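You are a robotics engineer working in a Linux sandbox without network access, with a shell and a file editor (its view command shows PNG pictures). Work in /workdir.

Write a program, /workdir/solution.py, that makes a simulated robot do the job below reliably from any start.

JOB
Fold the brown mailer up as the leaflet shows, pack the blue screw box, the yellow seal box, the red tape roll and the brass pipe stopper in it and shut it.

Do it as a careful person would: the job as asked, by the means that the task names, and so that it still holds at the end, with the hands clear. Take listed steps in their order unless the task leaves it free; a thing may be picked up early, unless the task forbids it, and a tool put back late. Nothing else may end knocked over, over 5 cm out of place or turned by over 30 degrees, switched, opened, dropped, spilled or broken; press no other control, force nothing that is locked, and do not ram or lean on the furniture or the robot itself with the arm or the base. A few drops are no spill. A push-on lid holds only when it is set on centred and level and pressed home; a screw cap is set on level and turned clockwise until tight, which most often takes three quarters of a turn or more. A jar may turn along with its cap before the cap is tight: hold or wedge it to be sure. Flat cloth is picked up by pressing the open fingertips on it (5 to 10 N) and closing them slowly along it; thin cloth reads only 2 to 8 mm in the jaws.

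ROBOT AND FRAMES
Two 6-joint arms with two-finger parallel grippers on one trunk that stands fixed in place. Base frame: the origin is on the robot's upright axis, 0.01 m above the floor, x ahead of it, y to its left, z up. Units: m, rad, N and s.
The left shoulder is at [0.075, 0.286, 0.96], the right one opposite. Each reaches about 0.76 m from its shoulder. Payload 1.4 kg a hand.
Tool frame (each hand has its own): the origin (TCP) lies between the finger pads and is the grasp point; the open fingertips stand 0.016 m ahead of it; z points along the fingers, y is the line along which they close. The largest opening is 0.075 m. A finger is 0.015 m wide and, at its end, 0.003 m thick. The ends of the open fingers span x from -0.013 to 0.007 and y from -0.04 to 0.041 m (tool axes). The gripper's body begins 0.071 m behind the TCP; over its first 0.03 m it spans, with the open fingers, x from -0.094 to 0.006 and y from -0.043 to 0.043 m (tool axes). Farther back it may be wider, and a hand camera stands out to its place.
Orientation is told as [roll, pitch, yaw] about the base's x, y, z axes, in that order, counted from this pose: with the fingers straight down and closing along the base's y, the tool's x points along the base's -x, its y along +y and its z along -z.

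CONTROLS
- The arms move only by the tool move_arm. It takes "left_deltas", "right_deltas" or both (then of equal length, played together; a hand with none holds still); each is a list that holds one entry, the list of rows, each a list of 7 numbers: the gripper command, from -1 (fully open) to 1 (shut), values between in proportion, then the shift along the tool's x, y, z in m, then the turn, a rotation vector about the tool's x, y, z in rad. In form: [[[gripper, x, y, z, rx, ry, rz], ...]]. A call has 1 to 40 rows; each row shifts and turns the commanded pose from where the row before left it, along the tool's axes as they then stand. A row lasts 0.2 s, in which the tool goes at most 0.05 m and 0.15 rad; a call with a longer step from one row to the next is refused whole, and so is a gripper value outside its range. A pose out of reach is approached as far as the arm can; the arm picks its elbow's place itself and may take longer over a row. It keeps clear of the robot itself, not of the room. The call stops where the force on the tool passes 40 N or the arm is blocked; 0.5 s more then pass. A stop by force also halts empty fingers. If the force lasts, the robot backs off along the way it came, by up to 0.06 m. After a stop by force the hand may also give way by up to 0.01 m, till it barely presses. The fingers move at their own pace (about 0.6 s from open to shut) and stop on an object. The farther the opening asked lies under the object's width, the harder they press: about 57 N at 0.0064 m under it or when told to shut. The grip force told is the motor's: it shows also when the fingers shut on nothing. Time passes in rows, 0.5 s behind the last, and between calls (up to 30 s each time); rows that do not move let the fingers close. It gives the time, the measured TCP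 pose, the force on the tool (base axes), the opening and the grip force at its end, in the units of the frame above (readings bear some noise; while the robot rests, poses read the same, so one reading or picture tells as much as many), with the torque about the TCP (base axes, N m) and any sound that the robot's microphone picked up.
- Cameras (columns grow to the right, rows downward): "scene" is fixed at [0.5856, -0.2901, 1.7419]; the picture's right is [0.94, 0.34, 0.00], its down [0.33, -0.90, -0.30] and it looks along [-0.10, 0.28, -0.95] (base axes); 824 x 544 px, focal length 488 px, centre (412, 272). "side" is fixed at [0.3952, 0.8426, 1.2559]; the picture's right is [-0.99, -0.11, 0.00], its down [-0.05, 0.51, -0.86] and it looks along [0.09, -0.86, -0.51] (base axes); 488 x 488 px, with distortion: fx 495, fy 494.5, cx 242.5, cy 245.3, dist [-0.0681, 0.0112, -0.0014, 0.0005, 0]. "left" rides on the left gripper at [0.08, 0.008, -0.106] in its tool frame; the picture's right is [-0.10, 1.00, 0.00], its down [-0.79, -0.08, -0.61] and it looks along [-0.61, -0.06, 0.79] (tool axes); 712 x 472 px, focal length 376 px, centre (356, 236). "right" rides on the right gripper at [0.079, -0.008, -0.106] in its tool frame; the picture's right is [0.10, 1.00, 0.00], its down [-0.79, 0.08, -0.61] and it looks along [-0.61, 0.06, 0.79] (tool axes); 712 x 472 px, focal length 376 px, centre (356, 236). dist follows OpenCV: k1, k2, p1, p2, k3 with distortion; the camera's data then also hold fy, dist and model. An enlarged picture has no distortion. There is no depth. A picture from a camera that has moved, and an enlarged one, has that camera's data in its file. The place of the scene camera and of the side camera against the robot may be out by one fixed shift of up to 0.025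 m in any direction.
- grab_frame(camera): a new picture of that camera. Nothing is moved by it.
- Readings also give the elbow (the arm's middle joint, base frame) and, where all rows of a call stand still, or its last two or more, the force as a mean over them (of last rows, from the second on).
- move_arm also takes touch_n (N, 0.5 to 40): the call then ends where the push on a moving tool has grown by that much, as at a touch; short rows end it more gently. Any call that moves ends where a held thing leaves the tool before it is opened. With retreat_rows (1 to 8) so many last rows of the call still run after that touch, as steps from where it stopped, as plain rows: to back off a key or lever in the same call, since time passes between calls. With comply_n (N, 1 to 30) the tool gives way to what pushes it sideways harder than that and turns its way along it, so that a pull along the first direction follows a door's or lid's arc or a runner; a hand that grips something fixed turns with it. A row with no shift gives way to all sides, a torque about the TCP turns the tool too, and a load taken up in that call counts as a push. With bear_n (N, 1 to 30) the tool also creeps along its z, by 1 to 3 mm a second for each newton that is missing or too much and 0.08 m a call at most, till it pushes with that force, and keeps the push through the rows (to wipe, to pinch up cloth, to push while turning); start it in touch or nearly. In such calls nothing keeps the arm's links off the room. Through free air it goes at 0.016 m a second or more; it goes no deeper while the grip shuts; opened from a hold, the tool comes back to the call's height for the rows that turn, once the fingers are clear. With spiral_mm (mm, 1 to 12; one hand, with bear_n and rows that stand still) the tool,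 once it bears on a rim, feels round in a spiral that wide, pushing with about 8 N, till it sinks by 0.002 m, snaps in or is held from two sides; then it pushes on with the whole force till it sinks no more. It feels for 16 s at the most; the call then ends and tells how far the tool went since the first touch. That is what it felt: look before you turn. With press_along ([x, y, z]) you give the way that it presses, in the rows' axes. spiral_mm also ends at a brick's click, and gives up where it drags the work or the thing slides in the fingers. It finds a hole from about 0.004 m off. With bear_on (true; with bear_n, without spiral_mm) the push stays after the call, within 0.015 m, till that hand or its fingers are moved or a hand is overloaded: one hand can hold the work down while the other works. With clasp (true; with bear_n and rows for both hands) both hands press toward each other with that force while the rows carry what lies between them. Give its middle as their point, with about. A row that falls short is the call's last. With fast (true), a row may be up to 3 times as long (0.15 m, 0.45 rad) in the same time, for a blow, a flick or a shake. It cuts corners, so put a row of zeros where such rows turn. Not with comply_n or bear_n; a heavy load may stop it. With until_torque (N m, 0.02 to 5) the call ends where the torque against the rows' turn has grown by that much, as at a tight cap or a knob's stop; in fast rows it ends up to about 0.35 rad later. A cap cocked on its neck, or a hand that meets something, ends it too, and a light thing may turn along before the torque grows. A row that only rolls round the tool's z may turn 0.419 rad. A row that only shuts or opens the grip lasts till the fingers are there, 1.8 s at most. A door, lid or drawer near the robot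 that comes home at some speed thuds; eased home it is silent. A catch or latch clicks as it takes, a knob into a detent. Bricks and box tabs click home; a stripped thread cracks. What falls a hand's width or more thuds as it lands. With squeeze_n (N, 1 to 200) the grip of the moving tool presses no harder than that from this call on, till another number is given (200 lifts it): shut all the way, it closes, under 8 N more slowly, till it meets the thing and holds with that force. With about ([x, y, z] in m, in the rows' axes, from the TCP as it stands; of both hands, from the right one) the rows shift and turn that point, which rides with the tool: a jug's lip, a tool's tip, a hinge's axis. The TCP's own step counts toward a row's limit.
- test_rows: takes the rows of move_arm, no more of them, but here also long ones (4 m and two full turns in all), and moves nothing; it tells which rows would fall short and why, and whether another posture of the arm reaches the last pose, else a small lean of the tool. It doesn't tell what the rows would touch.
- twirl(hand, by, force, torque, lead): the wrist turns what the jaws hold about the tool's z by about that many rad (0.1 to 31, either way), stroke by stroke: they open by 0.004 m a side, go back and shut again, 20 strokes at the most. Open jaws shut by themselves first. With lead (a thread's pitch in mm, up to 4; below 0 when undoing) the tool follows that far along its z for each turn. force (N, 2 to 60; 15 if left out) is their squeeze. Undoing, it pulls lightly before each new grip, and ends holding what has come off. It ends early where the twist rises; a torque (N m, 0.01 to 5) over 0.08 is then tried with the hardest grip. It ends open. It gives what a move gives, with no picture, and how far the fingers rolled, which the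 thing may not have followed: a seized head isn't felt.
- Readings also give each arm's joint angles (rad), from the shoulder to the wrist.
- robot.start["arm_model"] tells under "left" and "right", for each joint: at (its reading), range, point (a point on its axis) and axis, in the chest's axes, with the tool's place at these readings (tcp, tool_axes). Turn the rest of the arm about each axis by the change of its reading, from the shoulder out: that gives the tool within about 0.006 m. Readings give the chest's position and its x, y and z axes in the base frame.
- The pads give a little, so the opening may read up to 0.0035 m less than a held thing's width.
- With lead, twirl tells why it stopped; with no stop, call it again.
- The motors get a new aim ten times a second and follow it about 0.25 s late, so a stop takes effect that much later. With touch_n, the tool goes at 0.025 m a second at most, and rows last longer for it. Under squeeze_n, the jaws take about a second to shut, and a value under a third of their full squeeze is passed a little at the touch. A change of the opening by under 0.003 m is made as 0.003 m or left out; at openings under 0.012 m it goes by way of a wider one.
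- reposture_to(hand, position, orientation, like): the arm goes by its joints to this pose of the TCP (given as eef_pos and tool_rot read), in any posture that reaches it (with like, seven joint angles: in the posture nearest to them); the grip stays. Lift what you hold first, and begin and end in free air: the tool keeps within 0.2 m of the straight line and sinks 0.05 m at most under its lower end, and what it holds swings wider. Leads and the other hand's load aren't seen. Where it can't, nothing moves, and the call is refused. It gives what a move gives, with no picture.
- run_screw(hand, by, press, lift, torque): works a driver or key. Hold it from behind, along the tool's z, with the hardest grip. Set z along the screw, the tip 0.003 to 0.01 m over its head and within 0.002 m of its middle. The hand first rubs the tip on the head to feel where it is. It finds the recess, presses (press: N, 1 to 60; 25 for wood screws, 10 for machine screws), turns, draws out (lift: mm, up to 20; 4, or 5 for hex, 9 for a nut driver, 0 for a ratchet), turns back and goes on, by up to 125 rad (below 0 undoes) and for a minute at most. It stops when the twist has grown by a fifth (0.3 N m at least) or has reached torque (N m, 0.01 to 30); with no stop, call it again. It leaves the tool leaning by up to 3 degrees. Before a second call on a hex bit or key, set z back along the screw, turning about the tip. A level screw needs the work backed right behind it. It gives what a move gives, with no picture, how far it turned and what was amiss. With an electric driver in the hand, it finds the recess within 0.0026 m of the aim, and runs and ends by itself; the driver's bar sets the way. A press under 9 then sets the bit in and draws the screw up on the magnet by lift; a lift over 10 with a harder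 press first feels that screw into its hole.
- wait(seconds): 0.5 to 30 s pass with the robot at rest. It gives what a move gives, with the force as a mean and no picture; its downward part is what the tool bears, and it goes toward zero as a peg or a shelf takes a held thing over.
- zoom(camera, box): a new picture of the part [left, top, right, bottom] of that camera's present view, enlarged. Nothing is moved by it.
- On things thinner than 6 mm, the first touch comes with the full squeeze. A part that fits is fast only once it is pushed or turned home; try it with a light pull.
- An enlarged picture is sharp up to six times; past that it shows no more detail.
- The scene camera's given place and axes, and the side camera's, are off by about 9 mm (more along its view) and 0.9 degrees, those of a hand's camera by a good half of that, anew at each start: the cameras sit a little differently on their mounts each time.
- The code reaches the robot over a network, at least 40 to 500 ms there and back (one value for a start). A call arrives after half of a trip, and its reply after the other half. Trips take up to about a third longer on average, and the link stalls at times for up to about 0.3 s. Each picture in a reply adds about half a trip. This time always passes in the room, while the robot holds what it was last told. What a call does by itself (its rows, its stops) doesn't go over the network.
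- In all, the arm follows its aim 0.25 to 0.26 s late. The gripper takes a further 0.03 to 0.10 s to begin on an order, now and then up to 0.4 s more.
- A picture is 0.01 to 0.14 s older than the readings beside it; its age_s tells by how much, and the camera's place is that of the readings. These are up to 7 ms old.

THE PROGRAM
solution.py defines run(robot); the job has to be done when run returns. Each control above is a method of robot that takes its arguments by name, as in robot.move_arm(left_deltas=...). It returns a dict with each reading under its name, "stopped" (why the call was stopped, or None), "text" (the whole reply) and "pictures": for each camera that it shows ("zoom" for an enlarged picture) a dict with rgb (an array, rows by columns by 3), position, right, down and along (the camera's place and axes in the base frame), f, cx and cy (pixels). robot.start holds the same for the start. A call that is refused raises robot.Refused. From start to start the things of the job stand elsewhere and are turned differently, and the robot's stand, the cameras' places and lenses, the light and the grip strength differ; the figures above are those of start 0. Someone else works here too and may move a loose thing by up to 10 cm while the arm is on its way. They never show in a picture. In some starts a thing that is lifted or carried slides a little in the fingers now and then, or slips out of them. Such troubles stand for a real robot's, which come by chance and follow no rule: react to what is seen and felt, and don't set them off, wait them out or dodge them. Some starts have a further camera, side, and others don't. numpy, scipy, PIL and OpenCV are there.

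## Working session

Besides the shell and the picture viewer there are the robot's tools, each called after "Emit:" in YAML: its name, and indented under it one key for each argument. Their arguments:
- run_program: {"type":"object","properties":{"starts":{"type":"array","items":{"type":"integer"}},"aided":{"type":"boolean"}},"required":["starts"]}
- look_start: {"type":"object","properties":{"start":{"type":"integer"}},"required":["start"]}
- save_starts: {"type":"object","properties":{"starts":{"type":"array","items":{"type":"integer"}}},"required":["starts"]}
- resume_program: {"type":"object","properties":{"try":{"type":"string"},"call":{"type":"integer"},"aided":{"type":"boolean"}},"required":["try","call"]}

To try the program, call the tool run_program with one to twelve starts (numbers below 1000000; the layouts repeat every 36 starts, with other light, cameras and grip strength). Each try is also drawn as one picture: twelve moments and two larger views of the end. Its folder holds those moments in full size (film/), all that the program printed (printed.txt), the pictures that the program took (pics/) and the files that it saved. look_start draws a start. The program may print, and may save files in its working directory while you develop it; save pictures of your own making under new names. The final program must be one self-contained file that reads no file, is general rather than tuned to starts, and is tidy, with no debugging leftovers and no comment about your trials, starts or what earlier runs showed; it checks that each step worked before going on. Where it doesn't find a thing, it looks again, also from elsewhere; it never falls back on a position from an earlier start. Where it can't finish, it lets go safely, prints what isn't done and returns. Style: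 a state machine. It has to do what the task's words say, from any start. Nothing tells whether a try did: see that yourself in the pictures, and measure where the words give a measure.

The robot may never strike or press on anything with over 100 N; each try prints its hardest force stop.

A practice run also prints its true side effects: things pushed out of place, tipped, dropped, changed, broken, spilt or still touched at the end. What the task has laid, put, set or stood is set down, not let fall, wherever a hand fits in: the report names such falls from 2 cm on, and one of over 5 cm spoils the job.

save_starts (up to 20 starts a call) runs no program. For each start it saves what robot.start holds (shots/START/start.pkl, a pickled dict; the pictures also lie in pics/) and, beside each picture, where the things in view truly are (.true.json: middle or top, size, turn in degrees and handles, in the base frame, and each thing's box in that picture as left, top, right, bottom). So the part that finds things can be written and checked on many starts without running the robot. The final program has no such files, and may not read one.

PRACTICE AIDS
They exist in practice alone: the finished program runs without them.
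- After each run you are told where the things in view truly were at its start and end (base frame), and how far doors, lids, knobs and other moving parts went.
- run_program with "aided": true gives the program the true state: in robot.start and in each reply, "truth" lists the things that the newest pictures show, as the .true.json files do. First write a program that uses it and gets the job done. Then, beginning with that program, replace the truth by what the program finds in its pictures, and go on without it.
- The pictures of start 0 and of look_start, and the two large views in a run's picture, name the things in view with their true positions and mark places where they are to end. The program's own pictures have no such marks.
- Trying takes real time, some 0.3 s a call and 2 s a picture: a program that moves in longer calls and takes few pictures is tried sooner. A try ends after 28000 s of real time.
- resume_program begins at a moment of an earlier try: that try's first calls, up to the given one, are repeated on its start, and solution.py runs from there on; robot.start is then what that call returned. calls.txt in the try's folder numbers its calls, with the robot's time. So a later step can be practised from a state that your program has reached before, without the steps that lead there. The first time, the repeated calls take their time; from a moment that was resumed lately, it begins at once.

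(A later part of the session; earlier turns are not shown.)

```bash
cd /workdir && ls && wc -l src/*.py
```

```text
__pycache__
ang.py
bodyfit.py
build.py
cal33.pkl
calall.pkl
calfit.py
calval.pkl
crop.py
dbg.py
dev.py
devx.py
dry.py
ed.py
edges.pkl
feas.py
final_v15.py
final_v17.py
flex.pkl
flexfit.py
fr
full.py
fz.py
gfit.py
gfit2.py
guard.pkl
guard0.pkl
hook.py
kin.py
lay.py
lg
lib.py
m1.py
m2.py
m3.py
m4.py
m5.py
m6.py
m7.py
m8.py
maps.py
maps2.py
model.py
mont.py
old_lid.txt
ops.py
p36
peek.py
pic.py
pics
plan36.py
pnp.py
pnp5.pkl
prim.py
rect.py
room.py
rooms.pkl
rp.py
rs
runs
search.py
shots
sl
solution.py
src
src_v11
src_v12
src_v13
src_v14
src_v15
src_v16
src_v16g
src_v17
src_v7
st.py
start0
stt.py
t_edge.py
t_lid.py
t_room.py
t_shut.py
t_things.py
t_vis.py
tab.py
tab2.py
tips.py
top.py
top2.py
tr.py
v.py
   121 src/10_geometry.py
   164 src/20_arm.py
   141 src/30_mailer.py
    65 src/35_things.py
   317 src/40_vision.py
   335 src/50_cell.py
   403 src/60_hands.py
   452 src/70_folding.py
   194 src/80_packing.py
   210 src/90_job.py
  2402 total
```

```bash
cd /workdir && cat src/50_cell.py
```

```text
# ---------------------------------------------------------------- moving and looking

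PARKED = np.array([-65, -38, 130, 78, 90, 80]) * DEG       # folded up over the trunk
LEAFLET = 290       # height of the leaflet, which leans back on its stand


def other(side):
    return SIDES[side == 'left']


class Cell:
    """The robot at the table, and what it knows about the mailer."""

    def __init__(self, robot):
        self.robot = robot
        self.arms = {side: Arm(side, robot.start) for side in SIDES}
        self.place = level(380, 0, 750, 0)      # the middle of the arms' reach: where the search begins
        self.height = self.place[2, 3]
        self.angles = {}
        self.things, self.packed = {}, {}       # the loose things by name: on the table, and in the mailer's frame
        self.handled = None                     # the one that a hand is meant to touch
        self.leaflet = self.table = None        # fences round the leaflet and round what is known to be table
        self.lean = np.zeros(3)                 # of the leaflet
        self.scene_error = np.eye(4)
        self.tints = dict.fromkeys(robot.start['pictures'], 0)
        self.shots = []
        self.heard = ''
        self.tries = 0                          # of the present piece of work that have failed

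    def call(self, name, **arguments):
        reply = getattr(self.robot, name)(**arguments)
        self.heard += str(reply.get('heard', ''))
        for side, arm in self.arms.items():
            if side + '_eef_pos' in reply:
                arm.note(reply)
        return reply

    def send(self, orders, pace, spin, squeeze):
        """Plays lists of (pose, opening), one for each hand, with at most pace and spin to a row."""
        marks = {side: [(self.arms[side].order, None)] for side in orders}
        for k in range(max(map(len, orders.values()))):
            goals = {side: path[min(k, len(path) - 1)] for side, path in orders.items()}
            ways = [to_vector(inv(marks[side][-1][0]) @ goals[side][0]) for side in orders]
            count = int(max(max(norm(way[:3]) / pace, norm(way[3:]) / spin) for way in ways) - 1e-6) + 1
            for side, (pose, opening) in goals.items():
                marks[side] += [(between(marks[side][-1][0], pose, (i + 1) / count), opening) for i in range(count)]
        rows = {side + '_deltas': [[[float(np.clip(1 - 2 * opening / OPEN, -1, 1)),
                                     *(to_vector(inv(last) @ pose) * np.repeat([.001, DEG], 3)).tolist()]
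                                    for (last, _), (pose, opening) in zip(path, path[1:41])]]
                for side, path in marks.items()}
        reply = self.call('move_arm', **rows, squeeze_n=squeeze)
        trouble = reply['stopped'] or 'out of reach' in reply['text'] and 'a pose was out of reach'
        eased = (not any(arm.load for arm in self.arms.values())        # card that gives way feels like a loss
                 and re.search(r'row (\d+).*left the tool', trouble or ''))
        done = int(eased[1]) if eased else 40
        rest = {side: path[done + 1:] or path[-1:] for side, path in marks.items()}
        for side, arm in self.arms.items():
            if side in marks:
                arm.order, arm.opening = marks[side][:done + 1][-1]
                arm.squeeze = squeeze
            if reply['stopped'] or trouble and side in marks:
                rest.setdefault(side, [(arm.order, arm.opening)])
                arm.order = arm.read
        if trouble and not eased:
            raise Setback(trouble)
        if eased or max(map(len, marks.values())) > done + 1:
            self.send(rest, pace, spin, squeeze)

    def move(self, paths, pace=12, spin=6, squeeze=200):
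        """Takes each hand named in paths through its steps."""
        orders = {}
        for side, steps in paths.items():
            arm = self.arms[side]
            true, q = arm.aim(steps)
            if arm.leeway(q).min() < -.12 or self.room(side, (true, q), steps[0].width, None) < -10:
                raise Setback(f'the {side} arm cannot make this move')
            poses = arm.tool(np.clip(q, arm.low + .005, arm.high - .005))
            orders[side] = [(pose, step.width) for pose, step in zip(poses, steps)]
        self.send(orders, pace, spin, squeeze)

    def sweep(self, side, steps=None):
        """Centres and radii of balls that cover an arm along these steps, or as it stands: truly, and as it reads."""
        arm = self.arms[side]
        q = np.array(arm.aim(steps)) if steps else arm.joints(np.array([[arm.pose()] * 2, [arm.read, arm.order]]))
        centres, radii = arm.balls(q, max(step.width for step in steps) if steps else arm.width)
        return centres.reshape(2, -1, 3), np.tile(radii, q.shape[1])

    def room(self, side, q, width, beside):
        """The least distance of the arm, at its true and its read angles, from the trunk, itself and the balls beside it."""
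        centres, radii = self.arms[side].balls(np.array(q), width)
        nearest = np.min([box_distance(centres, *box) for box in TRUNK], 0)
        if beside:
            apart = [(cdist(mine.reshape(-1, 3), others) - beside[1]).min(1) for mine, others in zip(centres, beside[0])]
            nearest = np.minimum(nearest, np.reshape(apart, nearest.shape) - 4)
        camera = centres[..., [CAMERA], :]
        own = min(norm(centres[0, ..., -5:, :] - camera[0]).min() - radii[-1],
                  norm(camera - self.arms[side].shoulder).min() - SHOULDER)
        return min((nearest - radii).min(), own - radii[CAMERA])

    def clutter(self, points):
        """How far the points are from the loose things and from the leaflet."""
        far = [thing.distance(points) for name, thing in self.things.items() if name != self.handled]
        if self.leaflet is not None:
            high = points[..., 2:] - self.height
            far.append(np.maximum(outside(self.leaflet, points - high * self.lean) - 12, high[..., 0] - LEAFLET))
        return np.min(far, 0, initial=1000)

    def clearance(self, side, q, step, first=0):
        """The least distance of the arm's balls from other things and, from the first on, from table and mailer."""
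        centres, radii = self.arms[side].balls(q, step.width)
        frames = (self.place if step.place is None else step.place) @ panel_frames({**self.angles, **step.angles})
        nearest = np.minimum(card_distance(frames, centres), centres[..., 2] - self.place[2, 3])
        return min((nearest - radii)[..., first:].min(), (self.clutter(centres) - radii).min())

    def ease(self, side, steps, beside=None, first=BLADES):
        """How comfortably a hand can make these steps, its first balls touching the work; below 0 it cannot."""
        arm, width = self.arms[side], max(step.width for step in steps)
        leeway = arm.leeway(arm.undrifted(np.array([step.pose for step in steps])) - arm.offset).min()
        if leeway < -.05:
            return leeway - 1
        true, ordered = arm.aim(steps)
        ease = min(leeway, arm.leeway(ordered).min(), self.room(side, (true, ordered), width, beside) / 150)
        return ease if ease < 0 else min(ease, *(self.clearance(side, *part, first) / 20 for part in zip(true, steps)))

    def find_way(self, side, step, margin):
        """The shortest way, as joint angles, on which a hand gets to a step with this margin all round, or None."""
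        arm, beside = self.arms[side], self.sweep(other(side))
        ends = np.array([arm.joints(arm.order), arm.aim([step])[1][0]])
        hand = Step(step.pose, max(arm.width, step.width))

        def free(q):
            true = arm.true_angles(q)
            return np.array([self.room(side, (true, q), hand.width, beside), self.clearance(side, true, hand),
                             arm.leeway(q).min() * 500, 500 - abs(arm.tool(q)[..., 1, 3]).max()])

        def raised(q, height, lean):
            pose = arm.tool(q)
            inward = unit((arm.shoulder - pose[:3, 3]) * [1, 1, 0]) * lean
            return np.clip(arm.joints(shift(*(inward + Z) * height) @ pose), arm.low + .05, arm.high - .05)

        def leg(a, b):
            return np.linspace(marks[a], marks[b], int(abs(marks[b] - marks[a]).max() / .07) + 2)[1:]
        need, chance = np.minimum(margin, np.minimum(*map(free, ends)) - [2, 2, 2, 30]), np.random.default_rng(margin)
        marks = [raised(*how) for how in product([*ends, ends.mean(0)], (50, 110, 180), (.2, 1))]
        marks += [q + chance.normal(0, spread, 6) for q, spread in product(marks, (.15, .3, .45, .6))]
        marks = np.array([*ends, *(q for q in marks if all(free(q) >= need))])
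        apart = cdist(marks, marks, w=(4, 4, 3, 1, 1, .3))
        queue, reached = [(apart[0, k] + apart[k, 1], apart[0, k], [0, k]) for k in range(1, len(marks))], {0}
        heapify(queue)
        while queue:
            _, far, route = heappop(queue)
            if route[-1] not in reached and all(free(leg(*route[-2:])) >= need):
                if route[-1] == 1:
                    return np.concatenate(list(map(leg, route, route[1:])))
                reached.add(route[-1])
                for k, more in enumerate(apart[route[-1]]):
                    heappush(queue, (far + more + apart[k, 1], far + more, route + [k]))
        return None

    def travel(self, side, step, squeeze=200):
        """Takes a hand through free air to a step."""
        arm = self.arms[side]
        for margin in (15 + 10 * self.tries, 15, 5)[not self.tries:]:
            if (path := self.find_way(side, step, margin)) is not None:
                self.send({side: [(pose, step.width) for pose in arm.tool(path)]}, 48, 8.4, squeeze)
                if norm(to_vector(inv(arm.order) @ arm.read) / np.repeat([8, 3], 3)) > 1 + arm.load:
                    arm.order = arm.read
                return
        raise Setback(f'the {side} arm finds no free way')

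    def park(self, *sides):
        for arm in map(self.arms.get, sides):
            if abs(arm.joints(arm.read) - PARKED).max() > .15:
                self.travel(arm.side, Step(arm.tool(arm.true_angles(PARKED)), OPEN))

    def dwell(self, seconds=7):
        """Holds still while a bent crease takes its set."""
        if trouble := self.call('wait', seconds=seconds)['stopped']:
            for arm in self.arms.values():
                arm.order = arm.read
            raise Setback(trouble)

    def view(self, camera, box=None):
        """A new picture, with the parts that the robot hides marked."""
        reply = (self.call('grab_frame', camera=camera) if box is None else
                 self.call('zoom', camera=camera, box=[int(edge) for edge in box]))
        picture = reply['pictures'][camera if box is None else 'zoom']
        if camera in SIDES:
            arm = self.arms[camera]
            view = View(picture, arm.pose(False) @ arm.mount, self.tints[camera])
            view.hide_hand(arm.pose(False), arm.width)
        else:
            error = self.scene_error if camera == 'scene' else np.eye(4)
            view = View(picture, error @ camera_pose(picture), self.tints[camera])
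        self.tints[camera] = view.tints
        view.hide_box(TRUNK[0])
        for side, arm in self.arms.items():
            if side != camera:
                view.hide_balls(*arm.balls(arm.joints(arm.pose(False)), arm.width))
        return view

    def overhead(self, point, radius):
        """An enlarged picture from the scene camera of what lies within radius of a point."""
        picture = self.robot.start['pictures']['scene']
        size = np.array(picture['rgb'].shape[1::-1])
        x, y, depth = apply(inv(self.scene_error @ camera_pose(picture)), point)
        half = size / size[1] * min(radius * picture['f'] / depth, size[1] / 2 - 1)
        middle = np.clip([picture['cx'], picture['cy']] + picture['f'] * np.array([x, y]) / depth, half, size - half)
        return self.view('scene', [*middle - half, *middle + half])

    def match(self, view, free=None, doubt=(10, 10, 1, .15, .15, 4)):
        """The best fit of the mailer to a view; free names panels and the angles that they may have."""
        flat, fits = level(*self.place[:2, 3], self.height, heading(self.place)), []
        for reach, turns in ((0, [0]), (45, range(-12, 13, 2)), (150, range(-40, 41, 2))):
            place, angles = find_mailer(view, flat, self.angles, reach, turns) if reach else flat, dict(self.angles)
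            if free:
                place = fit_mailer(view, place, angles, doubt, (), (14, 8, 4)).place
                for name, choices in free.items():
                    angles[name] = find_angle(view, place, angles, name, choices)
            fits.append(fit_mailer(view, place, angles, doubt, list(free or ()), (14, 8, 4, 3, 3)[bool(free):]))
            if fits[-1].share > .75:
                break
        return max(fits, key=lambda fit: fit.share * fit.matched.sum() ** .5)

    def hover(self, side, point, lowest):
        """Takes a hand to where its camera looks down on a point; tells whether there is such a place."""
        shoulder = self.arms[side].shoulder
        away = (point - shoulder) * [1, 1, 0]
        for height, farthest in product((lowest, lowest + 50), (470, 420, 370)):
            x, y, _ = shoulder + unit(away) * np.clip(norm(away) - .8 * height + 35, 250, farthest)
            step = Step(level(x, y, self.height + height, heading(axes(X, away, Z))) @ turn(1, np.pi), OPEN)
            if self.ease(side, [step], first=0) > .05:
                self.travel(side, step)
                return True
        return False

    def views(self, point, radius):
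        """Pictures of what lies about a point: by the scene camera, then by each hand from above."""
        self.park(*SIDES)
        yield self.overhead(point, radius)
        for side in SIDES:
            if self.hover(side, point, 200):
                view = self.view(side)
                self.park(side)
                yield view

    def overviews(self):
        """Wide pictures of the table by the left hand, for what the scene camera does not show."""
        self.park(*SIDES)
        for bearing in (-15, 12, -45, 40):
            if self.hover('left', apply(level(*self.arms['left'].shoulder, bearing), 400 * X), 240):
                yield self.view('left')

    def recognise(self, view, free=None):
        """Brings the mailer's place, and the free angles, up to date; tells whether the view shows the mailer."""
        for doubt in (1, 4):
            fit = self.match(view, free, doubt=(10, 10, doubt, .15 * doubt, .15 * doubt, 4))
            if fit.share >= .5 and fit.matched.sum() >= 40:
                self.place = fit.place
                self.angles.update({name: fit.angles[name] for name in free or () if fit.matched[family(name)].sum() > 5})
                return True
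        return False

    def locate(self, free=None):
        """Finds the mailer again, with both hands out of the way."""
        if not any(self.recognise(view, free) for view in self.views(apply(self.place, (0, 50, 30)), 260)):
            raise Setback('the mailer is not to be seen')

    def inside(self, point):
        return box_distance(apply(inv(self.place), point)[:2], (-88, -56), (88, 56)) < 0

    def floor(self, name):
        """What tells how high the surface is on which this thing lies at a point: nan where a packed one lies."""
        def height(point):
            if any(packed.moved(self.place).beside(point) < 0 for packed in self.packed.values()):
                return np.nan
            on_tray = name != TRAY and TRAY in self.things and self.things[TRAY].beside(point) < 0
            return self.height - CARD / 2 + (4 if on_tray else CARD * self.inside(point))
        return height

    def search(self, name):
        """Finds a loose thing: where it was, where any camera shows its colour, or from elsewhere."""
        def views():
            if name in self.things:
                yield self.overhead(last, radius)
            for camera in sorted(set(self.robot.start['pictures']) - set(SIDES)):
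                for _, foot in find_patches(self.view(camera), kind, floor):
                    yield from islice(self.views(foot, radius), 1 if camera == 'scene' else 3)
            yield from self.views(last, 2 * radius)
        kind, floor, radius = KINDS[name], self.floor(name), 100 + KINDS[name].size[1] / 3
        last = self.things[name].frame[:3, 3] if name in self.things else self.place[:3, 3]
        self.park(*SIDES)
        for view in views():
            if found := find_thing(view, kind, floor):
                self.things[name] = found
                return True
        return False

    def gauge(self, side, step):
        """Takes one picture of the flat blank for the calibration of the arms."""
        arm = self.arms[side]
        self.travel(side, step)
        view = self.view(side)
        flat = level(*self.place[:3, 3], heading(self.place))
        fits = [fit_mailer(view, find_mailer(view, shift(z=rise) @ flat, {}, 75, range(-12, 13, 2)), {},
                           (20, 20, 20, 4, 4, 4), (), (30, 20, 14, 8, 4, 3, 3))
                for rise in ((0,) if any(shot[0] == side for shot in self.shots) else (-25, 0, 25))]
        fit = max(fits, key=lambda fit: fit.share)
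        if fit.share > .7 and fit.matched.sum() > 80:
            self.shots.append((side, arm.joints(arm.read), inv(fit.place) @ view.pose,
                               find_camera_place(view, arm.drawn_mount)))
            self.calibrate()

    def calibrate(self):
        """Fits the errors of the arms, the cameras' mounts and the blank's place to the pictures taken."""
        for side, arm in self.arms.items():
            places = [shot[3] for shot in self.shots if shot[0] == side and shot[3] is not None]
            if places:
                arm.drawn_mount[:3, 3] = np.median(places, 0)
        rough, tips = level(*self.place[:3, 3], heading(self.place)), shift(6, 0, 15.5)
        likely = np.repeat([.3, .6, 3, .3, .4, 3], [1, 2, 3, 6, 3, 3])

        def misses(v):
            self.place, out = rough @ level(*v[36:]), [v[:36]]
            for arm, part in zip(self.arms.values(), v[:36].reshape(2, 18) * likely):
                arm.offset, arm.flex = part[:6] * DEG, FLEX * (1 + part[6:12])
                arm.mount = tips @ from_vector([0, 0, 0, *part[12:15]]) @ inv(tips) @ arm.drawn_mount
                arm.drift = (arm.tool(HOME) - arm.tool(HOME + arm.sag(HOME)))[:3, 3] + part[15:]
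                shots = [shot for shot in self.shots if shot[0] == arm.side]
                if shots:
                    true = arm.tool(arm.true_angles(np.array([shot[1] for shot in shots])))
                    seen = self.place @ np.array([shot[2] for shot in shots]) @ inv(arm.mount)
                    out += [to_vector(d) / np.repeat([1, .3], 3) for d in inv(true) @ seen]
            return np.concatenate(out)
        misses(least_squares(misses, np.zeros(40), loss='soft_l1', f_scale=2, x_scale=10, max_nfev=40).x)
```

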